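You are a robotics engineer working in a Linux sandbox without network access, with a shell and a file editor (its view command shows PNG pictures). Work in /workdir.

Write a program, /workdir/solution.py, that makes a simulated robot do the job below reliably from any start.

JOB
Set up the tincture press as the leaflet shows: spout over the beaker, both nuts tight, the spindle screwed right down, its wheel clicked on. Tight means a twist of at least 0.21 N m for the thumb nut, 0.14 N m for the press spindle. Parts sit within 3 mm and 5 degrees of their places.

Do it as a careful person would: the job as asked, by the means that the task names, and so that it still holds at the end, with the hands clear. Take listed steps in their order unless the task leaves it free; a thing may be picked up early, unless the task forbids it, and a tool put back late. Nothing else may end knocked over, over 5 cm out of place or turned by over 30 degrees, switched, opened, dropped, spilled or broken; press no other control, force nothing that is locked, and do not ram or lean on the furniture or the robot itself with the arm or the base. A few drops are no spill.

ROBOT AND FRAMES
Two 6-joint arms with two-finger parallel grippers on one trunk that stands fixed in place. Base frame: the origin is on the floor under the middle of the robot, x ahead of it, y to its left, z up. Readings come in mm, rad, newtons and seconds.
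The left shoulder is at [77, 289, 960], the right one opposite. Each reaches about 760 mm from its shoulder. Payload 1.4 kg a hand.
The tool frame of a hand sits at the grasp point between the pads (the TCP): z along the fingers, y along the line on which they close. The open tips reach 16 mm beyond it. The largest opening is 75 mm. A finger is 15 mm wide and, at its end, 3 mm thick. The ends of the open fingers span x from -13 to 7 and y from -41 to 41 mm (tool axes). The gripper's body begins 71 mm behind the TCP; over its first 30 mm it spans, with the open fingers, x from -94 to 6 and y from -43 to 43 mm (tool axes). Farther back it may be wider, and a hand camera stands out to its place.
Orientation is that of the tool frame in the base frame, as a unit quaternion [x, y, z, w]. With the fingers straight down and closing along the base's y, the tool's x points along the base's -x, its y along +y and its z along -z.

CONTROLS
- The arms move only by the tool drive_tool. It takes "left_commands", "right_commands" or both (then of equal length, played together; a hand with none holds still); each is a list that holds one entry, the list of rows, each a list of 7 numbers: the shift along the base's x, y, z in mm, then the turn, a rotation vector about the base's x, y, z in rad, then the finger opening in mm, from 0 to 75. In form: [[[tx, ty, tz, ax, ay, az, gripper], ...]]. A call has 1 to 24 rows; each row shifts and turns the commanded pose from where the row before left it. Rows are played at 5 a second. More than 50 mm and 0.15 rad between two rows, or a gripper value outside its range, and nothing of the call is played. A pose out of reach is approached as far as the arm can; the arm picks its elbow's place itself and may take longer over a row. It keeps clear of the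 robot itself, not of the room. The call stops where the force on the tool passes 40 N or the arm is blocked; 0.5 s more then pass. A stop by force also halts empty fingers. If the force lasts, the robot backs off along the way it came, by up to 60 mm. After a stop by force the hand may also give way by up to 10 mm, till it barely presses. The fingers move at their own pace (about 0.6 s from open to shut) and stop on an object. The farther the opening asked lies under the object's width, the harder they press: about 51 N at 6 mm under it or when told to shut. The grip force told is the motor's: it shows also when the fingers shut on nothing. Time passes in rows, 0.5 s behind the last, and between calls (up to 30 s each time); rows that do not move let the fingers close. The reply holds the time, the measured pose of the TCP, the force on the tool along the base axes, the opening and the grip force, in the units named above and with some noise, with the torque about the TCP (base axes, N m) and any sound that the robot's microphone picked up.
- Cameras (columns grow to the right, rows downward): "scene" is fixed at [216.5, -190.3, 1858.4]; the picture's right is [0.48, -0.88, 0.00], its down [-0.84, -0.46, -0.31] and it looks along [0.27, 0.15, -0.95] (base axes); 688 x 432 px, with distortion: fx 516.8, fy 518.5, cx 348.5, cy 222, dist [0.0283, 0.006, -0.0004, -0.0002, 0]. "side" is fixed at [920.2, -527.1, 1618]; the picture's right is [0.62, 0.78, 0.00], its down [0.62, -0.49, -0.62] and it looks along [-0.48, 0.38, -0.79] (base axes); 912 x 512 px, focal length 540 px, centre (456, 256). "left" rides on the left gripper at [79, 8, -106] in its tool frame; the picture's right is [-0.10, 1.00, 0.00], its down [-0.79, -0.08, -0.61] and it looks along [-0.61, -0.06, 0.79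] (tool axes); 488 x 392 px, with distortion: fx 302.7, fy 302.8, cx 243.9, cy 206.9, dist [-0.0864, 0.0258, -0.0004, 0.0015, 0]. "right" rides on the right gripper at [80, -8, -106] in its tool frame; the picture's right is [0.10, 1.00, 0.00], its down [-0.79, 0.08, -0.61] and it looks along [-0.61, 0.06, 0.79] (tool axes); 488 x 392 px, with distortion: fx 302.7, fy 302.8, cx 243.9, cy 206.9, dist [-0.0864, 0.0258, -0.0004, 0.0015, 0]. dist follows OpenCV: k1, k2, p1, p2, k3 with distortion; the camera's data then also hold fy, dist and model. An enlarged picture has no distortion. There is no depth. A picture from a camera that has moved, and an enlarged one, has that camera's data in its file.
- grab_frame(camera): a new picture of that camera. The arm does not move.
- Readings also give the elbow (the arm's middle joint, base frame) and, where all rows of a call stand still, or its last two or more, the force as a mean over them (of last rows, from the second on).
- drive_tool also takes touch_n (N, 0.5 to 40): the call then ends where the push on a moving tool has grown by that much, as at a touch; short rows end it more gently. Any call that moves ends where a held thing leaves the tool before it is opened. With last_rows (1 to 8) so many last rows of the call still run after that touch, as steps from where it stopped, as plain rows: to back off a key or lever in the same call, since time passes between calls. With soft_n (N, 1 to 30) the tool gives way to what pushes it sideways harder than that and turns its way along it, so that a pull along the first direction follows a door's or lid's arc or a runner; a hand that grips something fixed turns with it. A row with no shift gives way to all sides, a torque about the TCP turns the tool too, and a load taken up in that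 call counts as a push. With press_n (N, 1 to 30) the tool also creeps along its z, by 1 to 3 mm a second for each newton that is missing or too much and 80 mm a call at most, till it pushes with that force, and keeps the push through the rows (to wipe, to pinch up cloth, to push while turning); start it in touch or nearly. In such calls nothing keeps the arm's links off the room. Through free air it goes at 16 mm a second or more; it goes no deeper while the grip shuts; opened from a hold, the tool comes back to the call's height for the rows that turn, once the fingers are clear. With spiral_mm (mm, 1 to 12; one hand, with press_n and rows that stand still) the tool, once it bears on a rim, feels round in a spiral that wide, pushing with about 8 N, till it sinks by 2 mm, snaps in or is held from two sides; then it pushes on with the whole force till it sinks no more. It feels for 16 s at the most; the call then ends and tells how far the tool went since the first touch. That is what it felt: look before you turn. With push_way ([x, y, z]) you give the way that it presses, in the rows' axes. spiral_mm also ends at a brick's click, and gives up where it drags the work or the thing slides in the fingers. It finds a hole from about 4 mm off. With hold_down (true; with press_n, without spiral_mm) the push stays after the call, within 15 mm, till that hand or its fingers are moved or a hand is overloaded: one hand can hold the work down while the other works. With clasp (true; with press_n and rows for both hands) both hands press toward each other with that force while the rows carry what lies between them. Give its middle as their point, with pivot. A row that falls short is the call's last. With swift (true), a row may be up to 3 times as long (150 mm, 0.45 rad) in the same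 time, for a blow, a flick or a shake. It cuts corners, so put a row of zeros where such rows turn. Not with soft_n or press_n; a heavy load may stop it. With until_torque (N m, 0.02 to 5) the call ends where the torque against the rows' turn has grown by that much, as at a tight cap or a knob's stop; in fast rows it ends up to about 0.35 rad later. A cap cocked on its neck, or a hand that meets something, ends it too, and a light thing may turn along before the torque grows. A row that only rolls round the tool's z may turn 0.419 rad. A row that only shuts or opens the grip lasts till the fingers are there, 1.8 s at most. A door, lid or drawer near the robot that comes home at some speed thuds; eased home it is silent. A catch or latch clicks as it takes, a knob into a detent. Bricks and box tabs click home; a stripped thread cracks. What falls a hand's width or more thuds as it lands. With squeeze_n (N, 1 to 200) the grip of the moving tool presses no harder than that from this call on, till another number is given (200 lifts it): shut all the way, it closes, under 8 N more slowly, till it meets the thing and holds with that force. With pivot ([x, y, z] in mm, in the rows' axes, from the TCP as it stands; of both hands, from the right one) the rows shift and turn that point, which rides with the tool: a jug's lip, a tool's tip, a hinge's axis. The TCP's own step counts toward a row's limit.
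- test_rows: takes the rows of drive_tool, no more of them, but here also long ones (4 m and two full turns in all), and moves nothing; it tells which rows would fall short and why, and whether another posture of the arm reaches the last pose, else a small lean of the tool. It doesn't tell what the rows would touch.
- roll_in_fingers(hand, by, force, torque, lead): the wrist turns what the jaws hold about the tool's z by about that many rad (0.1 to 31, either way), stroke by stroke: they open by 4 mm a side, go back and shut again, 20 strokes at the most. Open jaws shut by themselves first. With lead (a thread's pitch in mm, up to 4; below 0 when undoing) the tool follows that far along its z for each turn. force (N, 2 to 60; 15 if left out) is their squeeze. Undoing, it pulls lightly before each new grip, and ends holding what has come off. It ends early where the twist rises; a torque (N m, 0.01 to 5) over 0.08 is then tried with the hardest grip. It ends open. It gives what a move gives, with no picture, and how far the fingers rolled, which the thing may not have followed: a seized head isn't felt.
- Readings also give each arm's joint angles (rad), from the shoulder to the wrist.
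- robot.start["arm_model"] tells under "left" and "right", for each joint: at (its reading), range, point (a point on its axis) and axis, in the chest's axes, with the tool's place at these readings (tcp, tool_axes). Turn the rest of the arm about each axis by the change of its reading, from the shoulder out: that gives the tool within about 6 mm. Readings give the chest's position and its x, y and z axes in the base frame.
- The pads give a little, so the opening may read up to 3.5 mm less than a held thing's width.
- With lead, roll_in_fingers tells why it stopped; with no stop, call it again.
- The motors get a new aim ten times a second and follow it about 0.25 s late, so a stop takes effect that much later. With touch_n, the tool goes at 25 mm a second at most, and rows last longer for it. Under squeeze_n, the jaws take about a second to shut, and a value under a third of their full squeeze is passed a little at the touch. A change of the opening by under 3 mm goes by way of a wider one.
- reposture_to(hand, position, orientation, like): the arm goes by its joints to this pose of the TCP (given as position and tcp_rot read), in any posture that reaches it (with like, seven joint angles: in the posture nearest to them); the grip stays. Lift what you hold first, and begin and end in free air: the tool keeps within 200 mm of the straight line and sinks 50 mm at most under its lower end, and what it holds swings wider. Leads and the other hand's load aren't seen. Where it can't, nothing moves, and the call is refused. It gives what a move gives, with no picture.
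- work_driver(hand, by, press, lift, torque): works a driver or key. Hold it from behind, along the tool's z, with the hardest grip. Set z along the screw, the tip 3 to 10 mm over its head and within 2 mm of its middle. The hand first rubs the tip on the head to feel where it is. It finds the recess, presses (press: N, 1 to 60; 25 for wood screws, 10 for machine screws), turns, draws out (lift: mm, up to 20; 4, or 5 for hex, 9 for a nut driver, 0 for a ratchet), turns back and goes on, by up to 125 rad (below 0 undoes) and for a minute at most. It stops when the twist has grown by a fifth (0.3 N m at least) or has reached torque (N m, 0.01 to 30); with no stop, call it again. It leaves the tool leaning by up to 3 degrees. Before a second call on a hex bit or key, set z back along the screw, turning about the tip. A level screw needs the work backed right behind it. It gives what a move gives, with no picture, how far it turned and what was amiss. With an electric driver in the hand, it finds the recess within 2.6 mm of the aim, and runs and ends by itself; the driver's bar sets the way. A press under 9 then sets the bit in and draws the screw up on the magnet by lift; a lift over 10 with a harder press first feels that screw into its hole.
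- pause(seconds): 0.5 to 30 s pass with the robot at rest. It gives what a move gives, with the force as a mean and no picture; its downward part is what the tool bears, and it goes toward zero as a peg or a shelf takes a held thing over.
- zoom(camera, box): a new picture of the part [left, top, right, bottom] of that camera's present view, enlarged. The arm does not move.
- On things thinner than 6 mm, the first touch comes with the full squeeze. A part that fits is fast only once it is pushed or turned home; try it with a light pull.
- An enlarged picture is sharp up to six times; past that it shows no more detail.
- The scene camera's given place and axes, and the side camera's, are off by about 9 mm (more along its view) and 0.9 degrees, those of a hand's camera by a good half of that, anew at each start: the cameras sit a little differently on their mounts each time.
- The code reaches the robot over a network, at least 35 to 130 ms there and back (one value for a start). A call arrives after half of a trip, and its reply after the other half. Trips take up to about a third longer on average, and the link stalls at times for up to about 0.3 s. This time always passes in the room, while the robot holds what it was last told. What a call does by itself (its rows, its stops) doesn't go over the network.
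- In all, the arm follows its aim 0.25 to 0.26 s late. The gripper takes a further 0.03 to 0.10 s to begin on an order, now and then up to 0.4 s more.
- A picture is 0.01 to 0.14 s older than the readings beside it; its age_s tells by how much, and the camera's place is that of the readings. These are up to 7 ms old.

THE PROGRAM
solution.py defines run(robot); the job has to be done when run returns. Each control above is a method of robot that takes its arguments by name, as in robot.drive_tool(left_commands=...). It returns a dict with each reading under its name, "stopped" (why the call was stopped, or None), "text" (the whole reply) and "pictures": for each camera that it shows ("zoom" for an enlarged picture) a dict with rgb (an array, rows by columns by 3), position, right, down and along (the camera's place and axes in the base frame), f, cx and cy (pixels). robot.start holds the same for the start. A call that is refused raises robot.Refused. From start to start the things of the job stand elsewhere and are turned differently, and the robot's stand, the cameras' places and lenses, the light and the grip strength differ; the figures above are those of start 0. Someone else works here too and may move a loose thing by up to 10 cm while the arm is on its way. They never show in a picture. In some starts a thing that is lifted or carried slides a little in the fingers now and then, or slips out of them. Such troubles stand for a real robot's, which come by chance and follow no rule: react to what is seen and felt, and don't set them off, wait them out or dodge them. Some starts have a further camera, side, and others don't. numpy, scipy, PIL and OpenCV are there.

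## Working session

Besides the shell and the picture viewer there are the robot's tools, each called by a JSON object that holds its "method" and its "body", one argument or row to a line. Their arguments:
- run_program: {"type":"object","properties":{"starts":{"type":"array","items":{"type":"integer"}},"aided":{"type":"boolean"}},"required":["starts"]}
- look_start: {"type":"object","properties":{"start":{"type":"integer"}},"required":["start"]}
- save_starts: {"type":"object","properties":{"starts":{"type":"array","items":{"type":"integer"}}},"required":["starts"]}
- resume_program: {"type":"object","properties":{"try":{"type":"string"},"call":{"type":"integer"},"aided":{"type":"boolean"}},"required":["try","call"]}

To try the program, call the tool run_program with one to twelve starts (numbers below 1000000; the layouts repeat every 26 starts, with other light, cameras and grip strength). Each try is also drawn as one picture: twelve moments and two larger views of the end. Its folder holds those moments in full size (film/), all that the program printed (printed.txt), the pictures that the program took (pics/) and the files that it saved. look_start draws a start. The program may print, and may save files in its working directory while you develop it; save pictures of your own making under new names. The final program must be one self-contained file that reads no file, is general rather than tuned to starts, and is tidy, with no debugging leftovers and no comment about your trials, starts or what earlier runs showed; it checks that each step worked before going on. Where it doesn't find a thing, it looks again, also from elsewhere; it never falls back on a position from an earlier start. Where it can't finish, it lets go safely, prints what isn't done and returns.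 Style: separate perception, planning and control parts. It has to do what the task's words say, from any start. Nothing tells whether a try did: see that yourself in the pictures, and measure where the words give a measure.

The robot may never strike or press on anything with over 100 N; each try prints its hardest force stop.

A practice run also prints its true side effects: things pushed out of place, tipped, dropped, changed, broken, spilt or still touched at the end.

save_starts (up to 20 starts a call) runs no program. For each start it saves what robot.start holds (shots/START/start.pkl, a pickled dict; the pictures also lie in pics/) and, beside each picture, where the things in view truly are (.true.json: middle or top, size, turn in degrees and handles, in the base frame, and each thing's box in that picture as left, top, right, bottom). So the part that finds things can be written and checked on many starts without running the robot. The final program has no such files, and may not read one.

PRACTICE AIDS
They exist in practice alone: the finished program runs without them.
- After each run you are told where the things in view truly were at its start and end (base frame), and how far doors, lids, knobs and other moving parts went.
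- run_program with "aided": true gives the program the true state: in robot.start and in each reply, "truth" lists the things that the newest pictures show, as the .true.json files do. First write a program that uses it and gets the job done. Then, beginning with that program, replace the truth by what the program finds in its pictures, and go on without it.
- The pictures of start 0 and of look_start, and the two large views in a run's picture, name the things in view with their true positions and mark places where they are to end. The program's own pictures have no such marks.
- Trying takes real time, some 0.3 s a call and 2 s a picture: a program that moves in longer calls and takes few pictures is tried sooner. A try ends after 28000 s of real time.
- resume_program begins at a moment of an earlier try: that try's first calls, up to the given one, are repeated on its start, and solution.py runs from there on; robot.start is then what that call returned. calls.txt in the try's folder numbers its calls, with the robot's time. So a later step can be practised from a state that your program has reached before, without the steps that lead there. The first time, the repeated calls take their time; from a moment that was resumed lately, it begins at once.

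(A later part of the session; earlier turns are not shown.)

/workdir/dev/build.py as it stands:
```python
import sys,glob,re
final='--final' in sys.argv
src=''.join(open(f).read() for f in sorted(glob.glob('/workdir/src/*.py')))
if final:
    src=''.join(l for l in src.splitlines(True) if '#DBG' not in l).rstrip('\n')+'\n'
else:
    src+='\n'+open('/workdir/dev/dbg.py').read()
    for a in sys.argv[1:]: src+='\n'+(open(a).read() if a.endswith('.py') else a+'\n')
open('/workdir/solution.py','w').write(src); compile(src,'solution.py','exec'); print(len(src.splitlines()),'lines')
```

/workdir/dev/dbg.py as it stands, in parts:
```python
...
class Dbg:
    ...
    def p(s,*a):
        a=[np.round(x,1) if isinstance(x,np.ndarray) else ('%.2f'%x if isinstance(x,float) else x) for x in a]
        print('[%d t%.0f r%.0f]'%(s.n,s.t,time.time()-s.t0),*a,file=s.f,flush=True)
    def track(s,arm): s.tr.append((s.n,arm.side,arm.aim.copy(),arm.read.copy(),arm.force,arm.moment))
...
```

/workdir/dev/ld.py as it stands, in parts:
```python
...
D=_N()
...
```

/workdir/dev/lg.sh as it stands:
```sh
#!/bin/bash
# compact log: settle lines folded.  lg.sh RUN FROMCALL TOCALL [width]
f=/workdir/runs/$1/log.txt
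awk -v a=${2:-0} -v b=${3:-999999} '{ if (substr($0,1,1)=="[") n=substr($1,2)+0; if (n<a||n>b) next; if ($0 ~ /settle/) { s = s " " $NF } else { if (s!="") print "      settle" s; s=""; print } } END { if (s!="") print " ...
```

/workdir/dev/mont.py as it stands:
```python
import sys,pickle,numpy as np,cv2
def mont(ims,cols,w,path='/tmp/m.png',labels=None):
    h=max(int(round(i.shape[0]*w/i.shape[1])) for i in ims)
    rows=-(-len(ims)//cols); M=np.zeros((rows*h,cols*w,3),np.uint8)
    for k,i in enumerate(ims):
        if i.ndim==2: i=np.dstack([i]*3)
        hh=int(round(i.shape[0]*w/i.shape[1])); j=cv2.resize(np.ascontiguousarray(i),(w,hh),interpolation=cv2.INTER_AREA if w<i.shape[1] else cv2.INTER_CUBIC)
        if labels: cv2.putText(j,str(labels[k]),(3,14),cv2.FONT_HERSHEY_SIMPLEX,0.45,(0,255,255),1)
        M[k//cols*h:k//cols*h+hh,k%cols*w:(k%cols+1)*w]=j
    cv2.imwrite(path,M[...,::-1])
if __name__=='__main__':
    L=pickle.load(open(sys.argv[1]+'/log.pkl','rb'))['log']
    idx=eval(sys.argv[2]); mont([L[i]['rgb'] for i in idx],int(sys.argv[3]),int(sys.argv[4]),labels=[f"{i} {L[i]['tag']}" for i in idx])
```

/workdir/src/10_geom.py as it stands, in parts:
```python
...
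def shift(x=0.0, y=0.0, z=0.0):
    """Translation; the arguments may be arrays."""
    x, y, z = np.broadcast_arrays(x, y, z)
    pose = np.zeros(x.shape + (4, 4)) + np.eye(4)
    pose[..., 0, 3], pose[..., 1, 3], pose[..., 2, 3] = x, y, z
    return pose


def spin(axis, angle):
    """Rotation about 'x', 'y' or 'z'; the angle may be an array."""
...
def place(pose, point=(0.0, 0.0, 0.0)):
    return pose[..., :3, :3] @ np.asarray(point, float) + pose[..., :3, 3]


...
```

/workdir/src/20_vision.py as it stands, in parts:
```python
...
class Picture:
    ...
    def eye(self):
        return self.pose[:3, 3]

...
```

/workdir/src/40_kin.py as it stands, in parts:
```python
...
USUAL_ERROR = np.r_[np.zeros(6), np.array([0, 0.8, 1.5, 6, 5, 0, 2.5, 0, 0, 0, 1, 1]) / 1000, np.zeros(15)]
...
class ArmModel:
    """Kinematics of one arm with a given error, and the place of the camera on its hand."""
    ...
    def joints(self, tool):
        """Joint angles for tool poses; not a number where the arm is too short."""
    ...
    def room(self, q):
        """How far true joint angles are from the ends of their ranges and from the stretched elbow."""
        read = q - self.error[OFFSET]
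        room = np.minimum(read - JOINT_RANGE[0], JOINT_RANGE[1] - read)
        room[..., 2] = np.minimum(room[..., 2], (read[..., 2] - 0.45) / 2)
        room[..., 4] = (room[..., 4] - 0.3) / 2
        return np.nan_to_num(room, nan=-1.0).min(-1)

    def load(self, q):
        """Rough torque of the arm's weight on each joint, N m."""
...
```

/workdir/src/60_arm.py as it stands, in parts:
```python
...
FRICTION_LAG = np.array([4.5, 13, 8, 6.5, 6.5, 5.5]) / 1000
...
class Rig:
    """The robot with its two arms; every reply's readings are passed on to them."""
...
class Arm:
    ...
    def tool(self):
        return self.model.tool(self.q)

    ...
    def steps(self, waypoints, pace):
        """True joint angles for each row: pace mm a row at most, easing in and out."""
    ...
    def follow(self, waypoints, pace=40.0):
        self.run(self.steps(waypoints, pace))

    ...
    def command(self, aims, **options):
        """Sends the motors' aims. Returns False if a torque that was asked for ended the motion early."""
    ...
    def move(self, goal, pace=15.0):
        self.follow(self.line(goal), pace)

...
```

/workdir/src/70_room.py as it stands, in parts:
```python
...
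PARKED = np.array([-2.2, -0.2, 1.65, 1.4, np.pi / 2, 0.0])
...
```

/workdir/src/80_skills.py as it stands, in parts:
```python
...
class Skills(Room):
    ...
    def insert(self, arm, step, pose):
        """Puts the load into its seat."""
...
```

```bash
cd /workdir; cat > /tmp/kp.py <<'E'
import sys; sys.path.insert(0,'/workdir/dev')
from ld import *
np.set_printoptions(precision=2)
for f in ['/workdir/runs/022_start53/track.pkl']:
    tr=pickle.load(open(f,'rb'))
    for side in ('left',):
        m=ArmModel(side,0*USUAL_ERROR); T=[t for t in tr if t[1]==side]
        for t in T[:45]:
            t0=m.tool(t[3]); ts=m.tool(t[3]+1e-5*np.eye(6))
            J=np.c_[(place(ts)-place(t0))/1e3,Rotation.from_matrix(ts[:,:3,:3]@t0[:3,:3].T).as_rotvec()]/1e-5
            print(t[0],np.round((t[2]-t[3])*1e3).astype(int),-J@np.r_[t[4],t[5]],t[4],t[5])
E
python3 /tmp/kp.py
```

```text
1 [-3 -8 10  3  0  1] [-0.43 -0.1  -0.08  0.08  0.27 -0.05] [ 1.3  1.2 -0.6] [ 0.02  0.05 -0.02]
29 [ 14  -4   8 -10 -13  16] [ 0.06  0.15  0.69  0.03  0.3  -0.04] [-0.3  0.5  2.6] [0.06 0.05 0.02]
31 [  1  18 -14 -19   3   4] [ 0.11 -0.45 -1.27 -0.81 -0.08  0.15] [-1.5  2.6 -1.1] [ 0.02  0.07 -0.04]
33 [10 -6 -8  3  7  9] [ 0.08 -0.19 -0.07  0.13 -0.03 -0.07] [ 0.5 -0.6 -0.6] [-0.04  0.    0.04]
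36 [ -3  12 -15   7  -4  -7] [-0.4  -0.4  -1.37 -0.97  0.25 -0.15] [-3.8  0.9 -2.7] [ 0.   -0.08  0.01]
38 [ 2 15  6 -6 11  4] [ 1.08  0.37 -0.23 -0.4  -0.27 -0.03] [2.3 2.1 1.4] [0.   0.11 0.01]
40 [ -3  -2  14 -12  -9  -8] [-0.42  0.41  0.86  0.23 -0.05  0.04] [-3.   0.1  2.5] [ 0.03 -0.03  0.09]
43 [-2 11  9 -7 -9  9] [ 0.2   0.47  0.61 -0.01  0.31 -0.04] [1.7 0.3 1.8] [ 0.03  0.02 -0.07]
45 [  4  16 -19   2   9  -6] [-0.08 -0.5  -1.73 -1.31  0.09 -0.03] [-5.1  1.4  0.7] [-0.02  0.05  0.05]
47 [-4 13  0  1  6 -3] [-0.41  0.74  1.34  0.71  0.33 -0.11] [ 2.9 -2.5  0.6] [-0.05  0.06  0.04]
49 [ -2 -14  -2   1   0   2] [-0.2   0.12  1.46  1.23  0.13  0.02] [ 4.4 -2.  -2.2] [-0.04  0.07 -0.06]
50 [-2 -7 -6  2  1 -6] [ 0.2  -0.39 -0.57 -0.28 -0.07 -0.02] [-1.1  0.9 -0.5] [-0.01  0.02  0.05]
52 [  0 -16 -15  18   0   1] [-0.22 -0.58 -0.25  0.24  0.09 -0.02] [-0.3 -0.6 -2.2] [-0.02 -0.08 -0.01]
55 [-1 10  8 -2 14 -3] [-0.14  0.27 -0.32 -0.48  0.06 -0.09] [-1.4  1.   1.7] [0.03 0.05 0.03]
58 [ 4 14  2  0 14  9] [-0.09  0.48  0.5   0.11 -0.03  0.06] [ 0.4 -0.9  1.2] [ 0.03  0.06 -0.01]
59 [ 3  1  1 -2 10 -4] [-0.33 -0.11  0.63  0.59  0.2   0.01] [ 0.5 -2.5 -1.4] [0.03 0.02 0.06]
60 [ 0  0 -1  1  9  0] [-0.    0.21  0.7   0.48  0.01  0.05] [ 1.2 -1.7 -0.3] [-0.01  0.04  0.03]
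61 [ 0  0  0 -2  8  5] [-0.31 -0.11 -0.04  0.04  0.22  0.02] [-0.7 -0.4 -0.4] [-0.05  0.06 -0.04]
62 [ -1  23   7 -10   6  11] [-0.14  1.49  1.38  0.29 -0.07  0.09] [ 1.  -2.   3.7] [-0.03  0.16  0.01]
63 [  0  21   5 -15  10   7] [-0.06  0.82  0.16 -0.31  0.03  0.04] [-0.6  0.8  2.9] [-0.13  0.13 -0.07]
66 [-3  0  1 -5  0  0] [ 0.24 -0.33 -1.54 -1.11 -0.01 -0.14] [-2.3  4.3  1.2] [-0.08  0.   -0.04]
68 [  1 -12 -11   4  -1   4] [-0.06 -1.02 -0.88 -0.09  0.23 -0.05] [-0.9  0.9 -2.9] [-0.04 -0.03 -0.01]
70 [ 1 12 -1 -1 -8 -1] [ 0.15 -2.23 -3.55 -2.9  -0.03 -0.17] [-5.5 11.1 -1.4] [-0.02 -0.08 -0.08]
72 [ -6  11  17 -15   0  -5] [-0.24  0.7   0.42  0.05  0.06 -0.05] [-0.3 -0.7  1.4] [0.02 0.   0.04]
74 [ -2  14  -5   3   0 -10] [-0.13  0.55  0.74  0.5   0.04 -0.03] [ 0.8 -2.3  0.4] [0.06 0.03 0.07]
76 [ -1 -22  -3   1   0   1] [ 0.28 -1.27 -0.8  -0.11 -0.06 -0.01] [ 0.   1.2 -2.6] [-0.03 -0.05  0.01]
78 [ -8 -11   6  -4  -4  -5] [-0.01  0.31  1.98  1.59 -0.05  0.11] [ 3.9 -5.2 -1.3] [ 0.04 -0.02  0.04]
81 [-7 15  3 -3 -6 -5] [-0.19  0.93  0.55 -0.18 -0.05  0.01] [-0.3 -0.4  3.2] [ 0.14  0.02 -0.02]
82 [ 0  0  1 -2  0 -6] [ 0.09 -0.73 -1.23 -0.64  0.03 -0.13] [-1.7  2.3 -1.2] [-0.01 -0.02  0.06]
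83 [-3 11  7 -8  0  5] [ 0.29  0.64  0.49  0.01 -0.19  0.1 ] [1.1 0.2 1.9] [ 0.02  0.04 -0.05]
84 [ -1  22  13 -26   0   0] [ 0.2   1.32  1.1   0.1  -0.22  0.01] [ 1.2 -0.8  3.8] [0.11 0.02 0.04]
87 [ 0  1  1 -4  0  0] [ 0.15  0.08 -0.08 -0.11 -0.11  0.06] [0.2 0.7 0.4] [-0.01 -0.02 -0.05]
89 [  5  -8 -14   3   0   4] [ 0.02 -0.39  0.69  0.94  0.02  0.04] [ 2.  -2.6 -2.5] [-0.05 -0.04  0.04]
91 [-5 17 11 -6  5  7] [-0.11  1.09  0.77  0.17  0.13  0.01] [ 0.9 -0.7  2.2] [ 0.    0.06 -0.05]
93 [ 5 22 -8  2  8  8] [ 0.14  0.19 -0.86 -1.08  0.02  0.19] [-3.2  2.4  2.3] [-0.02  0.08 -0.04]
95 [ 2  1 -7  4  7  8] [-0.03 -0.15  0.11  0.21  0.07 -0.05] [ 0.6 -0.5 -0.7] [-0.06  0.02  0.02]
96 [  1   1 -14   3   0  -4] [ 0.04 -0.41 -0.42 -0.22  0.02 -0.04] [-0.8  0.4 -0.5] [-0.02  0.03  0.07]
97 [  0 -13   0   0   0   8] [ 0.01  0.27  1.47  1.43  0.   -0.16] [ 5.  -2.9 -1.9] [-0.01  0.02 -0.04]
99 [  0 -22 -16   5  -1   0] [ 0.01 -1.73 -1.02 -0.07 -0.04  0.  ] [-0.7  0.4 -3.7] [-0.07  0.02  0.02]
101 [  4 -16   2  -9  -3   0] [ 0.48  0.32  1.8   1.36 -0.18 -0.14] [ 4.9 -3.5 -0.7] [ 0.06  0.07 -0.04]
104 [ 3 13 -8  1  7  7] [ 0.42 -0.21 -1.08 -0.84 -0.14  0.22] [-1.2  3.6  0.6] [-0.08  0.09 -0.06]
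105 [  0 -19  -1  -8   6   4] [ 0.26 -0.39  0.83  0.94 -0.08 -0.17] [ 3.  -2.6 -2.4] [0.01 0.08 0.04]
106 [  0 -16   0  -1   0   0] [ 0.23 -0.42  0.67  0.87 -0.1  -0.09] [ 2.7 -2.1 -2.5] [-0.04  0.03 -0.02]
107 [ 2 -2 -4 -3  2  0] [-0.29 -0.41 -0.4  -0.1   0.13 -0.  ] [-0.9 -0.2 -1.1] [-0.03  0.02  0.  ]
108 [-2 -8 -6  2 -2  0] [-0.07 -0.15  1.26  1.2   0.07 -0.17] [ 3.1 -3.9 -2.1] [-0.01  0.05 -0.02]
```

```bash
cd /workdir; dev/lg.sh 024_start13 406 612 120 | grep -E "hover|entered|lowered|wiggled|inserted|SETB|take|settle" | cut -c1-110 | head -90; dev/lg.sh 024_start13 236 333 120 | grep -E "hover|entered|inserted"
```

```text
[406 t718] take sleeve right cost 0.69 tilt 12.00 open 37.80 back [0. 0. 45.]
 settle 1.17 1.12 0.49
 settle 0.76 0.81 0.74 0.46
[422 t738] hover [8.5 -4.6 -2.4 0.2 0.1 89.3]
[423 t740] entered [-23. -12.5 -2.2 0.4 -0.6 76.5]
[424 t744] lowered [-3.7 1.5 3.3 -0.1 0.6 1.] [1.7 -0.2 6.5]
[426 t744] inserted [-13.3 0. 1.2 0.4 -0.3 2.1]
 settle 1.73 1.57 1.00 1.08 0.36
[434 t754] hover [4.7 7.1 -8.3 -0.1 0.3 89.]
[435 t756] entered [-30.4 -1.7 -9.4 0.4 -0.2 76.2]
[436 t759] lowered [-8.4 -1. -0.1 0.2 0.9 0.4] [3.3 0.9 6.8]
[438 t759] inserted [-12.2 -7.1 -0.3 0.1 -0.2 2.7]
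 settle 0.87 0.59
[443 t768] hover [3.8 1.8 -15. 1.2 0.5 88.2]
[444 t769] entered [-26.8 -6. -17. 2. 0.2 76.]
[445 t772] lowered [-0.8 3.8 3.2 0.3 0.8 0.7] [3.9 0.4 7.4]
[447 t772] inserted [-8.9 -0.5 4.7 -0.2 -0.5 2.1]
 settle 2.85 1.10 1.34 0.65 0.40
[455 t784] hover [7.7 16.6 0.6 -0.2 0.2 89.]
[456 t786] entered [-27.2 8.2 -3.5 1.5 0.1 76.6]
[457 t789] lowered [-12.4 -1.5 -0.2 0.8 1.1 0.5] [4.3 0.5 6.5]
[459 t789] inserted [-12.9 -11.7 -3.6 0.1 -0.2 2.9]
 settle 0.73 0.80 1.03 2.17 2.21 2.30
[469 t802] hover [7.4 15.7 5.6 3. 1.7 89.4]
[470 t804] entered [-29. 14.7 4.7 2.9 1.1 77.7]
[471 t807] lowered [-10.1 0.4 -1.8 0.9 1.5 0.1] [2.7 -0.2 6.4]
[473 t807] inserted [-15.9 -6. -5.4 0.1 -0.3 2.4]
 settle 4.29 1.65 2.25 2.03 1.73 1.56
[483 t821] hover [13.4 25.5 60.5 0.1 0. 89.4]
[484 t822] entered [-23.7 18.5 62.2 1.1 0. 76.4]
[485 t826] lowered [-4.6 8. 9. 0.4 1.4 0.2] [4.4 0.9 5.3]
[487 t826] inserted [-12.9 -0.5 6.6 0.1 -0.3 3.7]
[488 t831] SETBACK the sleeve does not go in
[502 t845] take sleeve right cost 0.71 tilt -15.00 open 37.80 back [0. 0. 45.]
 settle 2.90 1.25 1.31 1.59 0.99
 settle 3.33 1.41 3.87 4.71 4.65 1.07
[523 t876] hover [23.7 -4.3 22.6 2.3 -2.5 90.]
[524 t878] entered [17.5 7.7 19.9 3.9 -4.5 85.7]
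[526 t878] inserted [18.4 9.4 20.3 3.7 -4.7 86.9]
 settle 4.00 1.39 3.58 4.04 1.58 3.47
[536 t887] hover [15.5 -3. -56.5 1.2 -0.8 88.4]
[537 t888] entered [11.5 5.7 -59.4 2.1 -2.7 86.4]
[538 t890] lowered [14.4 -21.4 -6.5 2.8 -2.6 87.2] [0.7 0.2 4.8]
[539 t895] wiggled [6.8 -19.8 -3.9 3.1 -2.3 87.5]
[540 t896] lowered [7.3 -20.8 -3.1 2.7 -2.2 86.5] [1.9 0.7 8.1]
[542 t896] inserted [6.7 -18.6 -6.5 3. -2.3 86.9]
 settle 3.83 1.20 3.15 4.30 1.46 4.73
[552 t906] hover [20.9 -1.5 -84.8 2.8 0.4 88.8]
[553 t907] entered [15.4 7.4 -89. 4. -2. 85.9]
[554 t909] lowered [13.8 -21.8 -6.4 4.1 -1.4 86.7] [4.6 3.6 5.3]
[555 t914] wiggled [9.1 -19.9 -4.3 4.2 -1.8 86.7]
[556 t915] lowered [9. -19.6 -3.3 4.2 -1.4 86.] [-3.7 -4.1 3.2]
[558 t915] inserted [6.6 -19.8 -4. 4.4 -2.3 87.]
 settle 2.48 1.28 2.36 2.09 3.06 0.90
[568 t925] hover [17.4 -0.3 -78.3 -0.5 -2. 88.8]
[569 t927] entered [15.3 5. -82.3 0.6 -3.4 86.1]
[570 t928] lowered [9.9 -7. -7.5 1.5 -2.8 86.2] [2.9 1.7 9.6]
[571 t934] wiggled [7.5 -10.6 -5.6 1.9 -2.4 87.2]
[572 t935] lowered [8.4 -12.4 -5.4 2.2 -2.2 86.4] [2.9 1.7 10.6]
[574 t935] inserted [8.4 -8.9 -3.7 1.5 -2.8 86.8]
 settle 2.47 0.97 2.84 3.40 1.53 3.79
[584 t944] hover [12. -16.1 -12.9 4.4 -1.7 88.7]
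[585 t946] entered [8.1 -5.7 -12.6 4.3 -1.8 86.5]
[586 t947] lowered [16.1 -24.8 -11.7 4.3 -1.7 87.5] [4.4 3.1 7.2]
[587 t952] wiggled [8.9 -18.5 -7.4 4. -1.4 87.5]
[588 t953] lowered [10.5 -22.8 -4.5 4.1 -1.1 86.6] [-0.7 -2.8 6.3]
[590 t953] inserted [5.7 -23.9 -5.6 4.3 -1.5 87.]
 settle 1.89 0.84 2.34 2.11 3.51 0.85
[600 t964] hover [21.8 -3. -71.6 -0.6 -1.6 88.7]
[601 t965] entered [17.4 28.2 -75.2 -0.3 -1.6 76.8]
[602 t968] lowered [9.9 6.8 -2.5 -0.2 -0.5 1.5] [3.4 2.8 7.1]
[604 t968] inserted [11.1 11.7 2.6 -1.3 -0.7 1.6]
[610 t973] take sleeve right cost 15.17 tilt 45.00 open 37.80 back [0. 0. 45.]
[255 t524] hover [-2.2 -10.8 195.7 -1.5 0.5 11.2]
[256 t527] entered [1.5 2. 4. 0.1 -0.3 4.2]
[265 t547] inserted [31.4 130.9 2.8 -4.9 0.5 5.5]
[275 t559] hover [-12.7 5.1 144.6 -2.2 1.3 11.9]
[276 t561] entered [4.1 7.6 1.3 -2.6 0.5 6.9]
[285 t582] inserted [43.5 126.9 -0.8 -2. -0.7 3.9]
[295 t593] hover [-11.7 15.8 66.7 -2.1 0.9 11.3]
[296 t595] entered [9.9 10.7 0.4 -2.3 1.2 1.8]
[299 t596] inserted [-4.2 -25.1 -1.7 5.9 0.1 -1.4]
[309 t606] hover [-6.1 9.6 50.5 -3.2 3. 11.9]
[310 t607] entered [19.9 15.8 0.2 -4.6 5.2 -0.9]
[313 t608] inserted [10.6 5.6 -3.1 -3.2 4.5 -0.1]
[323 t620] hover [0.7 10.7 39.7 -0.3 1.4 11.5]
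[324 t621] entered [14.5 17.4 2.2 -1.6 1.7 -1.1]
[327 t622] inserted [-4. -3.1 -1.6 -2. -1. 0.7]
```

```bash
cd /workdir; dev/lg.sh 024_start13 245 333 130 | grep -vE "settle" | cut -c1-120 | head -70
```

```text
[245 t512] load 0.63 [1.3 -2.1 -0.3 -0.4 -0. 0.2] w 57.20 #73
[245 t512] bring 1.99 0.00
[247 t516] load 0.56 [0.2 -0.9 -0.1 0.1 0.1 -0.1] w 57.20 #74
[248 t516] press 0.50 drift [1. -5.8 2.9 -0.8 0.1 -1.3] ['#75', '#76']
[255 t524] hover [-2.2 -10.8 195.7 -1.5 0.5 11.2]
[256 t527] entered [1.5 2. 4. 0.1 -0.3 4.2]
[257 t528] lowered [-5.6 -5.9 3.1 0.7 -0.6 4.7] [5. -6.4 4.5]
[258 t534] wiggled [-7.7 -9.6 -2.8 1. -0.6 5.2]
[259 t535] lowered [-7.2 -8.3 0.3 0.9 -0.6 4.2] [-4. 4. 3.4]
[260 t540] wiggled [-7.3 -7.3 -1.1 1.1 -1.3 4.3]
[261 t541] lowered [-6.7 -8.2 -1. 1.3 -1.1 4.3] [0.4 -1.3 5.7]
[262 t546] wiggled [-2.3 -14.7 -0.4 1.6 -1.5 4.4]
[263 t547] lowered [-1.9 -14.2 -0.4 1.5 -1.3 4.1] [3. -4.7 6.4]
[264 t547] load 0.58 [6.2 151.7 -2.3 0.2 -0.1 -0.9] w 56.90 #77
[265 t547] press 0.49 drift [0.5 -2.6 0.6 -1.8 -0.2 -1.7] ['#78', '#79']
[265 t547] inserted [31.4 130.9 2.8 -4.9 0.5 5.5]
[267 t550] load 0.59 [-1. 2.3 0.5 -0. 0. 0.1] w 56.90 #80
[268 t550] press 0.50 drift [0.8 -3.2 0.1 -1.9 -0.4 -1.] ['#81', '#82']
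[275 t559] hover [-12.7 5.1 144.6 -2.2 1.3 11.9]
[276 t561] entered [4.1 7.6 1.3 -2.6 0.5 6.9]
[277 t562] lowered [0.2 -4.2 -0.6 0.5 -0.9 4.4] [-1.6 2.5 4.7]
[278 t568] wiggled [-9.5 -9.5 -0.2 2.9 -1.2 4.7]
[279 t569] lowered [-7.2 -8.6 -2. 2.1 -1.6 3.7] [1.1 0.8 5.4]
[280 t574] wiggled [-3.3 -16.3 -2.6 3.7 -1.7 4.8]
[281 t575] lowered [-1.2 -14.3 -2.6 3.3 -1.4 3.5] [0.3 -1. 5.7]
[282 t580] wiggled [-6. -15.1 1.5 3.2 -2.9 3.7]
[283 t582] lowered [-6.5 -15.6 2.7 3.6 -2.4 3.7] [0.8 -2.1 6.3]
[284 t582] load 0.49 [-9.8 149.7 5.6 -1.5 0.3 1.5] w 56.70 #83
[285 t582] press 0.44 drift [0.4 -4. 3.1 -1. -0. -1.7] ['#84', '#85']
[285 t582] inserted [43.5 126.9 -0.8 -2. -0.7 3.9]
[287 t584] load 0.63 [1.7 17. -0.8 0.9 -0.3 -0.6] w 56.70 #86
[288 t584] press 0.47 drift [1.6 -8.1 2.6 -0.2 -0.4 -0.2] ['#87', '#88']
[295 t593] hover [-11.7 15.8 66.7 -2.1 0.9 11.3]
[296 t595] entered [9.9 10.7 0.4 -2.3 1.2 1.8]
[297 t596] lowered [8.9 9. -2.2 -2.7 1.1 -0.2] [1.9 -1.6 3.7]
[298 t596] load 0.60 [-1.7 -24.8 -2.2 -4.3 1.5 4.7] w 56.70 #89
[299 t596] press 0.49 drift [8.5 2.1 5. -1.2 0.2 -0.5] ['#90', '#91']
[299 t596] inserted [-4.2 -25.1 -1.7 5.9 0.1 -1.4]
[301 t598] load 0.52 [-1.3 6.8 2.4 1.9 -0.8 -2.4] w 56.70 #92
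[302 t598] press 0.52 drift [-0.2 -3.8 1.6 -2.1 -0.3 1.2] ['#93', '#94']
[309 t606] hover [-6.1 9.6 50.5 -3.2 3. 11.9]
[310 t607] entered [19.9 15.8 0.2 -4.6 5.2 -0.9]
[311 t608] lowered [19. 14.7 0.3 -4.5 5.1 -2.] [-2.4 3.8 3.5]
[312 t608] load 0.58 [2.2 -4.7 -2.4 -1. 0.5 1.2] w 56.70 #95
[313 t608] press 0.46 drift [3.9 1.7 5.9 -1.6 0.3 -1.2] ['#96', '#97']
[313 t608] inserted [10.6 5.6 -3.1 -3.2 4.5 -0.1]
[315 t611] load 0.61 [2.3 25.2 -0.3 3.4 -1.2 -3.7] w 56.70 #98
[316 t611] press 0.51 drift [0.7 -4.5 2.4 -1.8 -0.1 0.9] ['#99', '#100']
[323 t620] hover [0.7 10.7 39.7 -0.3 1.4 11.5]
[324 t621] entered [14.5 17.4 2.2 -1.6 1.7 -1.1]
[325 t622] lowered [5.1 7.3 0.2 -0.3 0.2 -1.] [1.9 -4.6 1.2]
[326 t622] load 0.52 [4.5 -6.3 -2.8 1. -0.2 -1.8] w 56.70 #101
[327 t622] press 0.51 drift [3.1 1.2 4.1 -1.7 1.1 0.2] ['#102', '#103']
[327 t622] inserted [-4. -3.1 -1.6 -2. -1. 0.7]
[332 t626] press 0.50 drift [3.8 -4.9 4.7 -1. 0.6 -0.6] ['#104', '#105']
[332 t626] placed 0.63 [2.4 17.4 0.1 -1.7 -0.7 0.3] TRUE [409, -55, 848] [820, 876] y65 t0 #106
[333 t626] DONE basket in the pan TRUE [409, -55, 848] [820, 876] y65 t0 want [400.8 -59.1 848.] #107
[333 t626] CHECKPOINT basket 333
[333 t626] take pouch left cost 1.64 tilt 34.00 open 65 back [0. 0. 45.]
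```

```bash
cd /workdir; cat > dev/h7.py <<'E'
def run(robot):
    rig=Rig(robot); rng=np.random.default_rng(1); out=[]
    def rec(arm,tag): out.append((arm.side,tag,arm.aim.copy(),arm.read.copy(),arm.torques.copy(),arm.force,arm.moment))
    for arm in rig.arms.values():
        rec(arm,'start')
        q=arm.q.copy(); t=arm.tool; 
        if place(t)[2]<1010: arm.move(shift(z=1010-place(t)[2])@t) if arm.model.room(arm.model.joints((shift(z=1010-place(t)[2])@t)[None]))[0]>0.02 else None
        arm.follow([np.r_[arm.q[0],PARKED[1:]]]); arm.follow([PARKED]); rec(arm,'travel')
    for side in ('right','left'):
        arm=rig.arms[side]; m=arm.model
        for r,z,tilt,roll in ((330,975,0,0),(370,975,-15,0.8),(370,975,15,-0.8),(430,975,-30,0),(300,975,10,1.2)):
            az=0.7*m.sign
            tool=shift(*(place(m.root)[:2]+r*np.array([np.cos(az),np.sin(az)])),z)@spin('z',az+roll*0.5)@spin('y',np.pi+np.radians(tilt))
            q=m.joints(tool)
            if m.room(q[None])[0]<0.05: D.p('skip',r,z,tilt,q); continue
            arm.follow([q]); rec(arm,'travel')
            for k in range(22):
                way=rng.choice([-1,0,0,1],6)*(k%11!=0); step=way*rng.uniform(0.002,0.012,6)
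                aim=arm.read+step+FRICTION_LAG*way
                arm.command(np.linspace(arm.aim,aim,3)[1:]); rec(arm,'step')
        arm.follow([np.r_[arm.q[0],PARKED[1:]]]); arm.follow([PARKED]); rec(arm,'travel')
    pickle.dump(out,open('steps.pkl','wb')); print(D.n,round(D.t),round(time.time()-D.t0))
D.brief=brief
E
python3 dev/build.py dev/hcommon.py dev/h7.py; python3 - <<'E'
import sys; sys.path.insert(0,'/workdir/dev')
from ld import *
m=ArmModel('right',USUAL_ERROR)
for r,z,tilt,roll in ((330,975,0,0),(370,975,-15,0.8),(370,975,15,-0.8),(430,975,-30,0),(300,975,10,1.2)):
    az=0.7*m.sign
    tool=shift(*(place(m.root)[:2]+r*np.array([np.cos(az),np.sin(az)])),z)@spin('z',az+roll*0.5)@spin('y',np.pi+np.radians(tilt))
    q=m.joints(tool); print(q,m.room(q[None]),place(m.tool(np.r_[q[0],PARKED[1:]])))
E
```

```text
2640 lines
[0.7  0.4  1.37 1.38 1.57 0.  ] [0.16] [ 236.28 -151.52 1065.02]
[ 0.7   0.31  1.48  1.12  1.47 -0.39] [0.42] [ 236.36 -151.62 1065.02]
[0.63 0.9  0.63 1.87 1.49 0.32] [-0.33] [ 246.78 -164.98 1065.02]
[0.7  0.29 1.55 0.78 1.57 0.  ] [0.55] [ 236.28 -151.52 1065.02]
[ 0.81  0.39  1.42  1.49  1.65 -0.48] [0.05] [ 218.43 -132.61 1065.02]
```

```bash
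cd /workdir; sed -i 's/(370,975,15,-0.8)/(400,985,-20,-0.8)/; s/(300,975,10,1.2)/(290,965,5,1.2)/' dev/h7.py; python3 dev/build.py dev/hcommon.py dev/h7.py
```

```text
2640 lines
```

{"method": "run_program", "body": {
  "starts": [13,52,1,4,7],
  "aided": true
}}

```text
start 13: the program ran to its end; ended at 281 s after 244 calls; force stops 0; side effects: none; picture: runs/025_start13/film.png
truly, at the start (base frame, mm): press base middle [479.0, 35.0, 834.0], turned 176.0 degrees; porcelain beaker middle [530.0, 347.0, 769.0], turned 1.0 degrees; little strainer middle [301.0, 237.0, 755.0], turned -180.0 degrees; drip pan middle [629.0, 412.0, 752.0], turned -124.0 degrees; punched basket middle [427.0, 187.0, 768.0], turned 60.0 degrees; herb pouch middle [462.0, 493.0, 770.0], turned -179.0 degrees; wooden ram middle [322.0, 109.0, 757.0], turned 2.0 degrees; spacer sleeve middle [291.0, -249.0, 777.0], turned 131.0 degrees; spacer sleeve middle [569.0, -116.0, 749.0], turned -4.0 degrees; cross bar middle [428.0, -85.0, 750.0], turned -7.0 degrees; thumb nut middle [245.0, -49.0, 748.0], turned 142.0 degrees; thumb nut middle [335.0, -192.0, 756.0], turned 81.0 degrees; press spindle middle [515.0, -301.0, 781.0], turned 77.0 degrees; hand wheel middle [259.0, -352.0, 760.0], turned -30.0 degrees; screw parts board middle [414.0, -264.0, 756.0], turned -94.0 degrees; basket parts board middle [422.0, 376.0, 752.0], turned -90.0 degrees
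truly, at the end (base frame, mm): press base middle [479.0, 35.0, 834.0], turned 176.0 degrees; porcelain beaker middle [530.0, 347.0, 769.0], turned 1.0 degrees; little strainer middle [301.0, 237.0, 755.0], turned -180.0 degrees; drip pan middle [629.0, 412.0, 752.0], turned -124.0 degrees; punched basket middle [427.0, 187.0, 768.0], turned 60.0 degrees; herb pouch middle [462.0, 493.0, 770.0], turned -179.0 degrees; wooden ram middle [322.0, 109.0, 757.0], turned 2.0 degrees; spacer sleeve middle [291.0, -249.0, 777.0], turned 131.0 degrees; spacer sleeve middle [569.0, -116.0, 749.0], turned -4.0 degrees; cross bar middle [428.0, -85.0, 750.0], turned -7.0 degrees; thumb nut middle [245.0, -49.0, 748.0], turned 142.0 degrees; thumb nut middle [335.0, -192.0, 756.0], turned 81.0 degrees; press spindle middle [515.0, -301.0, 781.0], turned 77.0 degrees; hand wheel middle [259.0, -352.0, 760.0], turned -30.0 degrees
244 281 273

start 52: the program ran to its end; ended at 286 s after 245 calls; force stops 0; side effects: none; picture: runs/025_start52/film.png
truly, at the start (base frame, mm): press base middle [539.0, -7.0, 834.0], turned -81.0 degrees; porcelain beaker middle [294.0, 305.0, 769.0], turned 46.0 degrees; little strainer middle [571.0, 294.0, 759.0], turned -75.0 degrees; drip pan middle [574.0, 420.0, 759.0], turned 69.0 degrees; punched basket middle [393.0, 8.0, 768.0], turned -167.0 degrees; herb pouch middle [307.0, 40.0, 762.0], turned -19.0 degrees; wooden ram middle [460.0, 193.0, 765.0], turned 66.0 degrees; spacer sleeve middle [559.0, -184.0, 769.0], turned -33.0 degrees; spacer sleeve middle [318.0, -116.0, 769.0], turned 149.0 degrees; cross bar middle [517.0, -487.0, 750.0], turned 1.0 degrees; thumb nut middle [437.0, -191.0,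 748.0], turned -14.0 degrees; thumb nut middle [275.0, -275.0, 748.0], turned 96.0 degrees; press spindle middle [513.0, -366.0, 781.0], turned 101.0 degrees; hand wheel middle [344.0, -336.0, 760.0], turned -17.0 degrees; basket parts board middle [444.0, 309.0, 752.0], turned -90.0 degrees; screw parts board middle [465.0, -345.0, 756.0], turned -90.0 degrees
truly, at the end (base frame, mm): press base middle [539.0, -7.0, 834.0], turned -81.0 degrees; porcelain beaker middle [294.0, 305.0, 769.0], turned 46.0 degrees; little strainer middle [571.0, 294.0, 759.0], turned -75.0 degrees; drip pan middle [574.0, 420.0, 759.0], turned 69.0 degrees; punched basket middle [393.0, 8.0, 768.0], turned -167.0 degrees; herb pouch middle [307.0, 40.0, 762.0], turned -19.0 degrees; wooden ram middle [460.0, 193.0, 765.0], turned 66.0 degrees; spacer sleeve middle [559.0, -184.0, 769.0], turned -33.0 degrees; spacer sleeve middle [318.0, -116.0, 769.0], turned 149.0 degrees; cross bar middle [517.0, -487.0, 750.0], turned 1.0 degrees; thumb nut middle [437.0, -191.0, 748.0], turned -14.0 degrees; thumb nut middle [275.0, -275.0, 748.0], turned 96.0 degrees; press spindle middle [513.0, -366.0, 781.0], turned 101.0 degrees; hand wheel middle [344.0, -336.0, 760.0], turned -17.0 degrees
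245 286 279

start 1: the program ran to its end; ended at 290 s after 243 calls; force stops 0; side effects: none; picture: runs/025_start1/film.png
truly, at the start (base frame, mm): press base middle [314.0, 43.0, 834.0], turned -83.0 degrees; porcelain beaker middle [360.0, 198.0, 769.0], turned -25.0 degrees; little strainer middle [293.0, -99.0, 751.0], turned -165.0 degrees; drip pan middle [497.0, 83.0, 751.0], turned -68.0 degrees; punched basket middle [300.0, 411.0, 776.0], turned -38.0 degrees; herb pouch middle [661.0, 271.0, 762.0], turned 147.0 degrees; wooden ram middle [440.0, 228.0, 765.0], turned -147.0 degrees; spacer sleeve middle [525.0, -300.0, 777.0], turned 72.0 degrees; spacer sleeve middle [454.0, -437.0, 769.0], turned 147.0 degrees; cross bar middle [468.0, -112.0, 750.0], turned -2.0 degrees; thumb nut middle [266.0, -217.0, 756.0], turned -41.0 degrees; thumb nut middle [368.0, -283.0, 756.0], turned 99.0 degrees; press spindle middle [547.0, -416.0, 781.0], turned 165.0 degrees; hand wheel middle [257.0, -351.0, 760.0], turned -80.0 degrees; screw parts board middle [411.0, -290.0, 756.0], turned -91.0 degrees; basket parts board middle [421.0, 321.0, 752.0], turned -90.0 degrees
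truly, at the end (base frame, mm): press base middle [314.0, 43.0, 834.0], turned -83.0 degrees; porcelain beaker middle [360.0, 198.0, 769.0], turned -25.0 degrees; little strainer middle [293.0, -99.0, 751.0], turned -165.0 degrees; drip pan middle [497.0, 83.0, 751.0], turned -68.0 degrees; punched basket middle [300.0, 411.0, 776.0], turned -38.0 degrees; herb pouch middle [661.0, 271.0, 762.0], turned 147.0 degrees; wooden ram middle [440.0, 228.0, 765.0], turned -147.0 degrees; spacer sleeve middle [525.0, -300.0, 777.0], turned 72.0 degrees; spacer sleeve middle [454.0, -437.0, 769.0], turned 147.0 degrees; cross bar middle [468.0, -112.0, 750.0], turned -2.0 degrees; thumb nut middle [266.0, -217.0, 756.0], turned -41.0 degrees; thumb nut middle [368.0, -283.0, 756.0], turned 99.0 degrees; press spindle middle [547.0, -416.0, 781.0], turned 165.0 degrees; hand wheel middle [257.0, -351.0, 760.0], turned -80.0 degrees
243 290 276

start 4: the program ran to its end; ended at 300 s after 243 calls; force stops 0; side effects: none; picture: runs/025_start4/film.png
truly, at the start (base frame, mm): press base middle [434.0, -84.0, 834.0], turned -62.0 degrees; porcelain beaker middle [541.0, 75.0, 761.0], turned 49.0 degrees; little strainer middle [416.0, 130.0, 751.0], turned -124.0 degrees; drip pan middle [632.0, 379.0, 759.0], turned -173.0 degrees; punched basket middle [484.0, 242.0, 776.0], turned 11.0 degrees; herb pouch middle [667.0, 264.0, 766.0], turned -71.0 degrees; wooden ram middle [390.0, 263.0, 765.0], turned 175.0 degrees; spacer sleeve middle [608.0, -31.0, 769.0], turned -121.0 degrees; spacer sleeve middle [660.0, -22.0, 769.0], turned -138.0 degrees; cross bar middle [637.0, -194.0, 756.0], turned 122.0 degrees; thumb nut middle [357.0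, -259.0, 756.0], turned 3.0 degrees; thumb nut middle [470.0, -325.0, 756.0], turned -115.0 degrees; press spindle middle [525.0, -344.0, 781.0], turned 142.0 degrees; hand wheel middle [450.0, -493.0, 756.0], turned -152.0 degrees; basket parts board middle [489.0, 281.0, 752.0], turned -90.0 degrees; screw parts board middle [520.0, -352.0, 756.0], turned -87.0 degrees
truly, at the end (base frame, mm): press base middle [434.0, -84.0, 834.0], turned -62.0 degrees; porcelain beaker middle [541.0, 75.0, 761.0], turned 49.0 degrees; little strainer middle [416.0, 130.0, 751.0], turned -124.0 degrees; drip pan middle [632.0, 379.0, 759.0], turned -173.0 degrees; punched basket middle [484.0, 242.0, 776.0], turned 11.0 degrees; herb pouch middle [667.0, 264.0, 766.0], turned -71.0 degrees; wooden ram middle [390.0, 263.0, 765.0], turned 175.0 degrees; spacer sleeve middle [608.0, -31.0, 769.0], turned -121.0 degrees; spacer sleeve middle [660.0, -22.0, 769.0], turned -138.0 degrees; cross bar middle [637.0, -194.0, 756.0], turned 122.0 degrees; thumb nut middle [357.0, -259.0, 756.0], turned 3.0 degrees; thumb nut middle [470.0, -325.0, 756.0], turned -115.0 degrees; press spindle middle [525.0, -344.0, 781.0], turned 142.0 degrees; hand wheel middle [450.0, -493.0, 756.0], turned -152.0 degrees
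243 300 284

start 7: the program ran to its end; ended at 278 s after 244 calls; force stops 0; side effects: none; picture: runs/025_start7/film.png
truly, at the start (base frame, mm): press base middle [556.0, -123.0, 834.0], turned -89.0 degrees; porcelain beaker middle [604.0, 332.0, 769.0], turned -53.0 degrees; little strainer middle [386.0, -114.0, 751.0], turned -16.0 degrees; drip pan middle [524.0, 56.0, 751.0], turned 100.0 degrees; punched basket middle [514.0, 245.0, 776.0], turned 8.0 degrees; herb pouch middle [375.0, 305.0, 770.0], turned -106.0 degrees; wooden ram middle [385.0, 49.0, 757.0], turned 53.0 degrees; spacer sleeve middle [328.0, -356.0, 777.0], turned -164.0 degrees; spacer sleeve middle [285.0, -398.0, 769.0], turned -25.0 degrees; cross bar middle [523.0, -468.0, 758.0], turned -69.0 degrees; thumb nut middle [401.0, -291.0, 756.0], turned -117.0 degrees; thumb nut middle [430.0, -376.0, 756.0], turned 63.0 degrees; press spindle middle [662.0, -423.0, 773.0], turned 113.0 degrees; hand wheel middle [373.0, -455.0, 760.0], turned 18.0 degrees; screw parts board middle [465.0, -395.0, 756.0], turned -90.0 degrees; basket parts board middle [468.0, 242.0, 752.0], turned -87.0 degrees
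truly, at the end (base frame, mm): press base middle [556.0, -123.0, 834.0], turned -89.0 degrees; porcelain beaker middle [604.0, 332.0, 769.0], turned -53.0 degrees; little strainer middle [386.0, -114.0, 751.0], turned -16.0 degrees; drip pan middle [524.0, 56.0, 751.0], turned 100.0 degrees; punched basket middle [514.0, 245.0, 776.0], turned 8.0 degrees; herb pouch middle [375.0, 305.0, 770.0], turned -106.0 degrees; wooden ram middle [385.0, 49.0, 757.0], turned 53.0 degrees; spacer sleeve middle [328.0, -356.0, 777.0], turned -164.0 degrees; spacer sleeve middle [285.0, -398.0, 769.0], turned -25.0 degrees; cross bar middle [523.0, -468.0, 758.0], turned -69.0 degrees; thumb nut middle [401.0, -291.0, 756.0], turned -117.0 degrees; thumb nut middle [430.0, -376.0, 756.0], turned 63.0 degrees; press spindle middle [662.0, -423.0, 773.0], turned 113.0 degrees; hand wheel middle [373.0, -455.0, 760.0], turned 18.0 degrees
244 278 265
```

```bash
cd /workdir; cat > /tmp/st.py <<'E'
import sys; sys.path.insert(0,'/workdir/dev')
from ld import *
np.set_printoptions(precision=1)
for s in (13,52,1,4,7):
    out=pickle.load(open(f'/workdir/runs/025_start{s}/steps.pkl','rb'))
    for side in ('right','left'):
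        T=[t for t in out if t[0]==side]
        aim=np.array([t[2] for t in T]); read=np.array([t[3] for t in T]); step=np.array([t[1]=='step' for t in T])[1:]
        d=(aim-read)[1:]*1e3; mv=np.diff(read,axis=0)*1e3; ask=(aim[1:]-read[:-1])*1e3
        up=np.array([d[step&(ask[:,j]>1)&(mv[:,j]>1.5),j].mean() for j in range(6)]); dn=np.array([d[step&(ask[:,j]<-1)&(mv[:,j]<-1.5),j].mean() for j in range(6)])
        sd=np.array([np.std(np.r_[d[step&(ask[:,j]>1),j]-up[j],d[step&(ask[:,j]<-1),j]-dn[j]]) for j in range(6)])
        idle=np.array([np.sqrt(np.mean(mv[step&(abs(ask[:,j])<.1),j]**2)) for j in range(6)])
        print(s,side,'lag',(up-dn)/2,'bias',(up+dn)/2,'sd',sd,'idle',idle)
E
python3 /tmp/st.py
```

```text
13 right lag [ 3.6 12.9  6.2  5.3  6.7  6. ] bias [-2.  -0.7 -4.3  1.9 -1.8 -1.8] sd [2.4 3.3 4.5 4.1 2.  3.4] idle [1.8 0.8 3.  2.4 1.5 1.6]
13 left lag [ 4.5 12.4  6.7  6.3  5.7  6.2] bias [-0.9  0.4 -1.6 -0.   0.4 -0.5] sd [1.7 3.1 4.5 3.3 1.9 2.7] idle [1.9 1.1 1.6 2.  1.3 0.8]
52 right lag [ 4.3 12.1  7.5  6.1  6.3  4.7] bias [ 1.2 -3.3  0.1  0.4  0.1  1.9] sd [1.7 2.8 4.7 3.3 2.2 2.3] idle [1.8 0.9 1.4 1.4 1.2 1.3]
52 left lag [ 4.3 13.3  7.8  5.7  6.7  5. ] bias [-0.4 -1.5  1.1 -2.2  0.4 -0.2] sd [2.  3.  4.5 3.7 2.2 2.5] idle [1.7 1.2 0.8 2.  1.  1. ]
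1 right lag [ 4.  13.2  7.5  5.4  6.4  5.1] bias [-0.2 -1.  -0.5  0.3  0.5 -0.3] sd [1.6 2.9 3.8 3.5 2.4 2.3] idle [1.4 0.8 1.5 2.1 1.2 1.2]
1 left lag [ 4.5 13.3  7.7  6.4  6.3  4.6] bias [ 0.4 -0.3 -1.8  0.6  0.6  3. ] sd [1.9 2.8 3.7 3.1 2.4 1.8] idle [1.4 0.7 1.5 1.9 1.4 1.6]
4 right lag [ 4.3 12.8  6.1  4.4  6.8  5.9] bias [-0.1 -1.6  0.8 -0.3 -0.7  0.4] sd [1.6 3.2 4.6 3.3 2.6 2.6] idle [1.4 1.  1.9 2.  1.7 1.1]
4 left lag [ 4.  12.6  6.7  5.5  6.5  5. ] bias [ 0.2  0.4 -3.6  2.9  0.6  1.3] sd [1.6 3.1 4.2 3.4 2.6 2.2] idle [1.4 0.8 3.  2.6 1.4 1.4]
7 right lag [ 4.1 13.2  7.7  6.1  6.3  5.5] bias [ 1.6 -1.9 -1.1  1.   0.8  2.2] sd [2.  3.1 4.1 3.3 2.4 2.6] idle [1.9 0.9 1.1 1.2 1.1 1.7]
7 left lag [ 3.8 12.5  5.2  5.6  6.7  6. ] bias [-1.1 -2.7  4.2 -5.   0.2 -1.3] sd [2.2 3.5 5.3 3.8 2.1 2.4] idle [1.6 1.2 3.1 3.4 1.3 1.4]
```

```bash
cd /workdir; cat > /tmp/st2.py <<'E'
import sys; sys.path.insert(0,'/workdir/dev')
from ld import *
np.set_printoptions(precision=2)
A=[];M=[];R=[];Q=[];PM=[];DA=[];G=[]
for g,(s,side) in enumerate(itertools.product((13,52,1,4,7),('right','left'))):
    out=pickle.load(open(f'/workdir/runs/025_start{s}/steps.pkl','rb'))
    T=[t for t in out if t[0]==side]
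    aim=np.array([t[2] for t in T]); read=np.array([t[3] for t in T]); step=np.array([t[1]=='step' for t in T])[1:]
    mv=np.diff(read,axis=0)*1e3; ask=(aim[1:]-read[:-1])*1e3
    A.append(ask[step]); M.append(mv[step]); Q.append(read[1:][step]); DA.append(np.diff(aim,axis=0)[step]*1e3); PM.append(np.roll(mv,1,0)[step]); G.append(np.full(step.sum(),g))
A,M,Q,DA,PM,G=map(np.concatenate,(A,M,Q,DA,PM,G))
way=np.sign(np.round(A,2)); res=M-(A-way*np.array([4.2,12.8,7,5.6,6.4,5.4]))
print('corr all'); print(np.corrcoef(res.T))
ok=(way[:,1:4]!=0).all(1); print('J234 moved',ok.sum()); print(np.corrcoef(res[ok][:,1:4].T))
ok=(way==0).all(1); print('all idle',ok.sum(),np.sqrt((M[ok]**2).mean(0)))
for j in range(6):
    for name,ok in (('moved',way[:,j]!=0),('idle',way[:,j]==0)):
        X=np.c_[A,way,DA,np.ones(len(A))][ok]; c=np.linalg.lstsq(X,res[ok,j],rcond=None)[0]
        print(j,name,'sd',res[ok,j].std().round(2),'->',(res[ok,j]-X@c).std().round(2),'A',c[:6],'DA',c[12:18])
import matplotlib
E
python3 /tmp/st2.py 2>&1 | head -40
```

```text
corr all
[[ 1.   -0.03  0.03  0.02  0.35  0.42]
 [-0.03  1.   -0.39  0.35  0.03 -0.06]
 [ 0.03 -0.39  1.   -0.6   0.   -0.08]
 [ 0.02  0.35 -0.6   1.    0.04  0.03]
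 [ 0.35  0.03  0.    0.04  1.    0.21]
 [ 0.42 -0.06 -0.08  0.03  0.21  1.  ]]
J234 moved 155
[[ 1.   -0.6   0.57]
 [-0.6   1.   -0.74]
 [ 0.57 -0.74  1.  ]]
all idle 105 [1.86 0.81 1.79 1.99 1.31 1.12]
0 moved sd 2.17 -> 2.03 A [-0.24  0.1  -0.05  0.05 -0.1  -0.23] DA [ 0.07 -0.01 -0.01  0.02  0.04  0.1 ]
0 idle sd 1.63 -> 1.26 A [ 0.   -0.04 -0.01 -0.07  0.02 -0.01] DA [ 0.27  0.    0.02  0.02 -0.03 -0.  ]
1 moved sd 3.36 -> 3.01 A [ 0.1  -0.21  0.1  -0.06 -0.06  0.05] DA [ 0.   -0.09 -0.12  0.07 -0.02  0.04]
1 idle sd 0.96 -> 0.92 A [ 0.   -0.   -0.    0.02  0.01 -0.01] DA [-0.    0.01 -0.01 -0.02  0.01 -0.  ]
2 moved sd 5.25 -> 4.9 A [-0.12 -0.05 -0.2   0.31 -0.16  0.21] DA [ 0.07  0.07  0.05 -0.24  0.05 -0.01]
2 idle sd 2.03 -> 1.9 A [-0.03  0.12 -0.    0.07  0.01 -0.06] DA [-0.01  0.04  0.02 -0.05 -0.02  0.01]
3 moved sd 4.2 -> 3.76 A [-0.09  0.09  0.12 -0.39  0.29 -0.16] DA [ 0.09 -0.04 -0.16  0.18  0.03  0.01]
3 idle sd 2.16 -> 2.01 A [ 0.03  0.   -0.   -0.   -0.07 -0.  ] DA [-0.02 -0.06 -0.08 -0.   -0.    0.02]
4 moved sd 2.44 -> 2.3 A [-0.02 -0.09  0.04 -0.02 -0.31 -0.07] DA [ 0.04  0.   -0.    0.02  0.07  0.02]
4 idle sd 1.33 -> 1.24 A [ 0.03  0.04 -0.01 -0.02  0.    0.02] DA [-0.01  0.   -0.01 -0.01  0.08 -0.01]
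5 moved sd 3.02 -> 2.7 A [-0.11  0.14  0.01  0.05 -0.05 -0.39] DA [ 0.22 -0.01  0.06  0.07 -0.04  0.08]
5 idle sd 1.33 -> 1.26 A [-0.05  0.02 -0.01  0.01  0.03  0.  ] DA [ 0.11  0.   -0.   -0.01 -0.01  0.01]
Traceback (most recent call last):
  File "/tmp/st2.py", line 20, in <module>
    import matplotlib
ModuleNotFoundError: No module named 'matplotlib'
```

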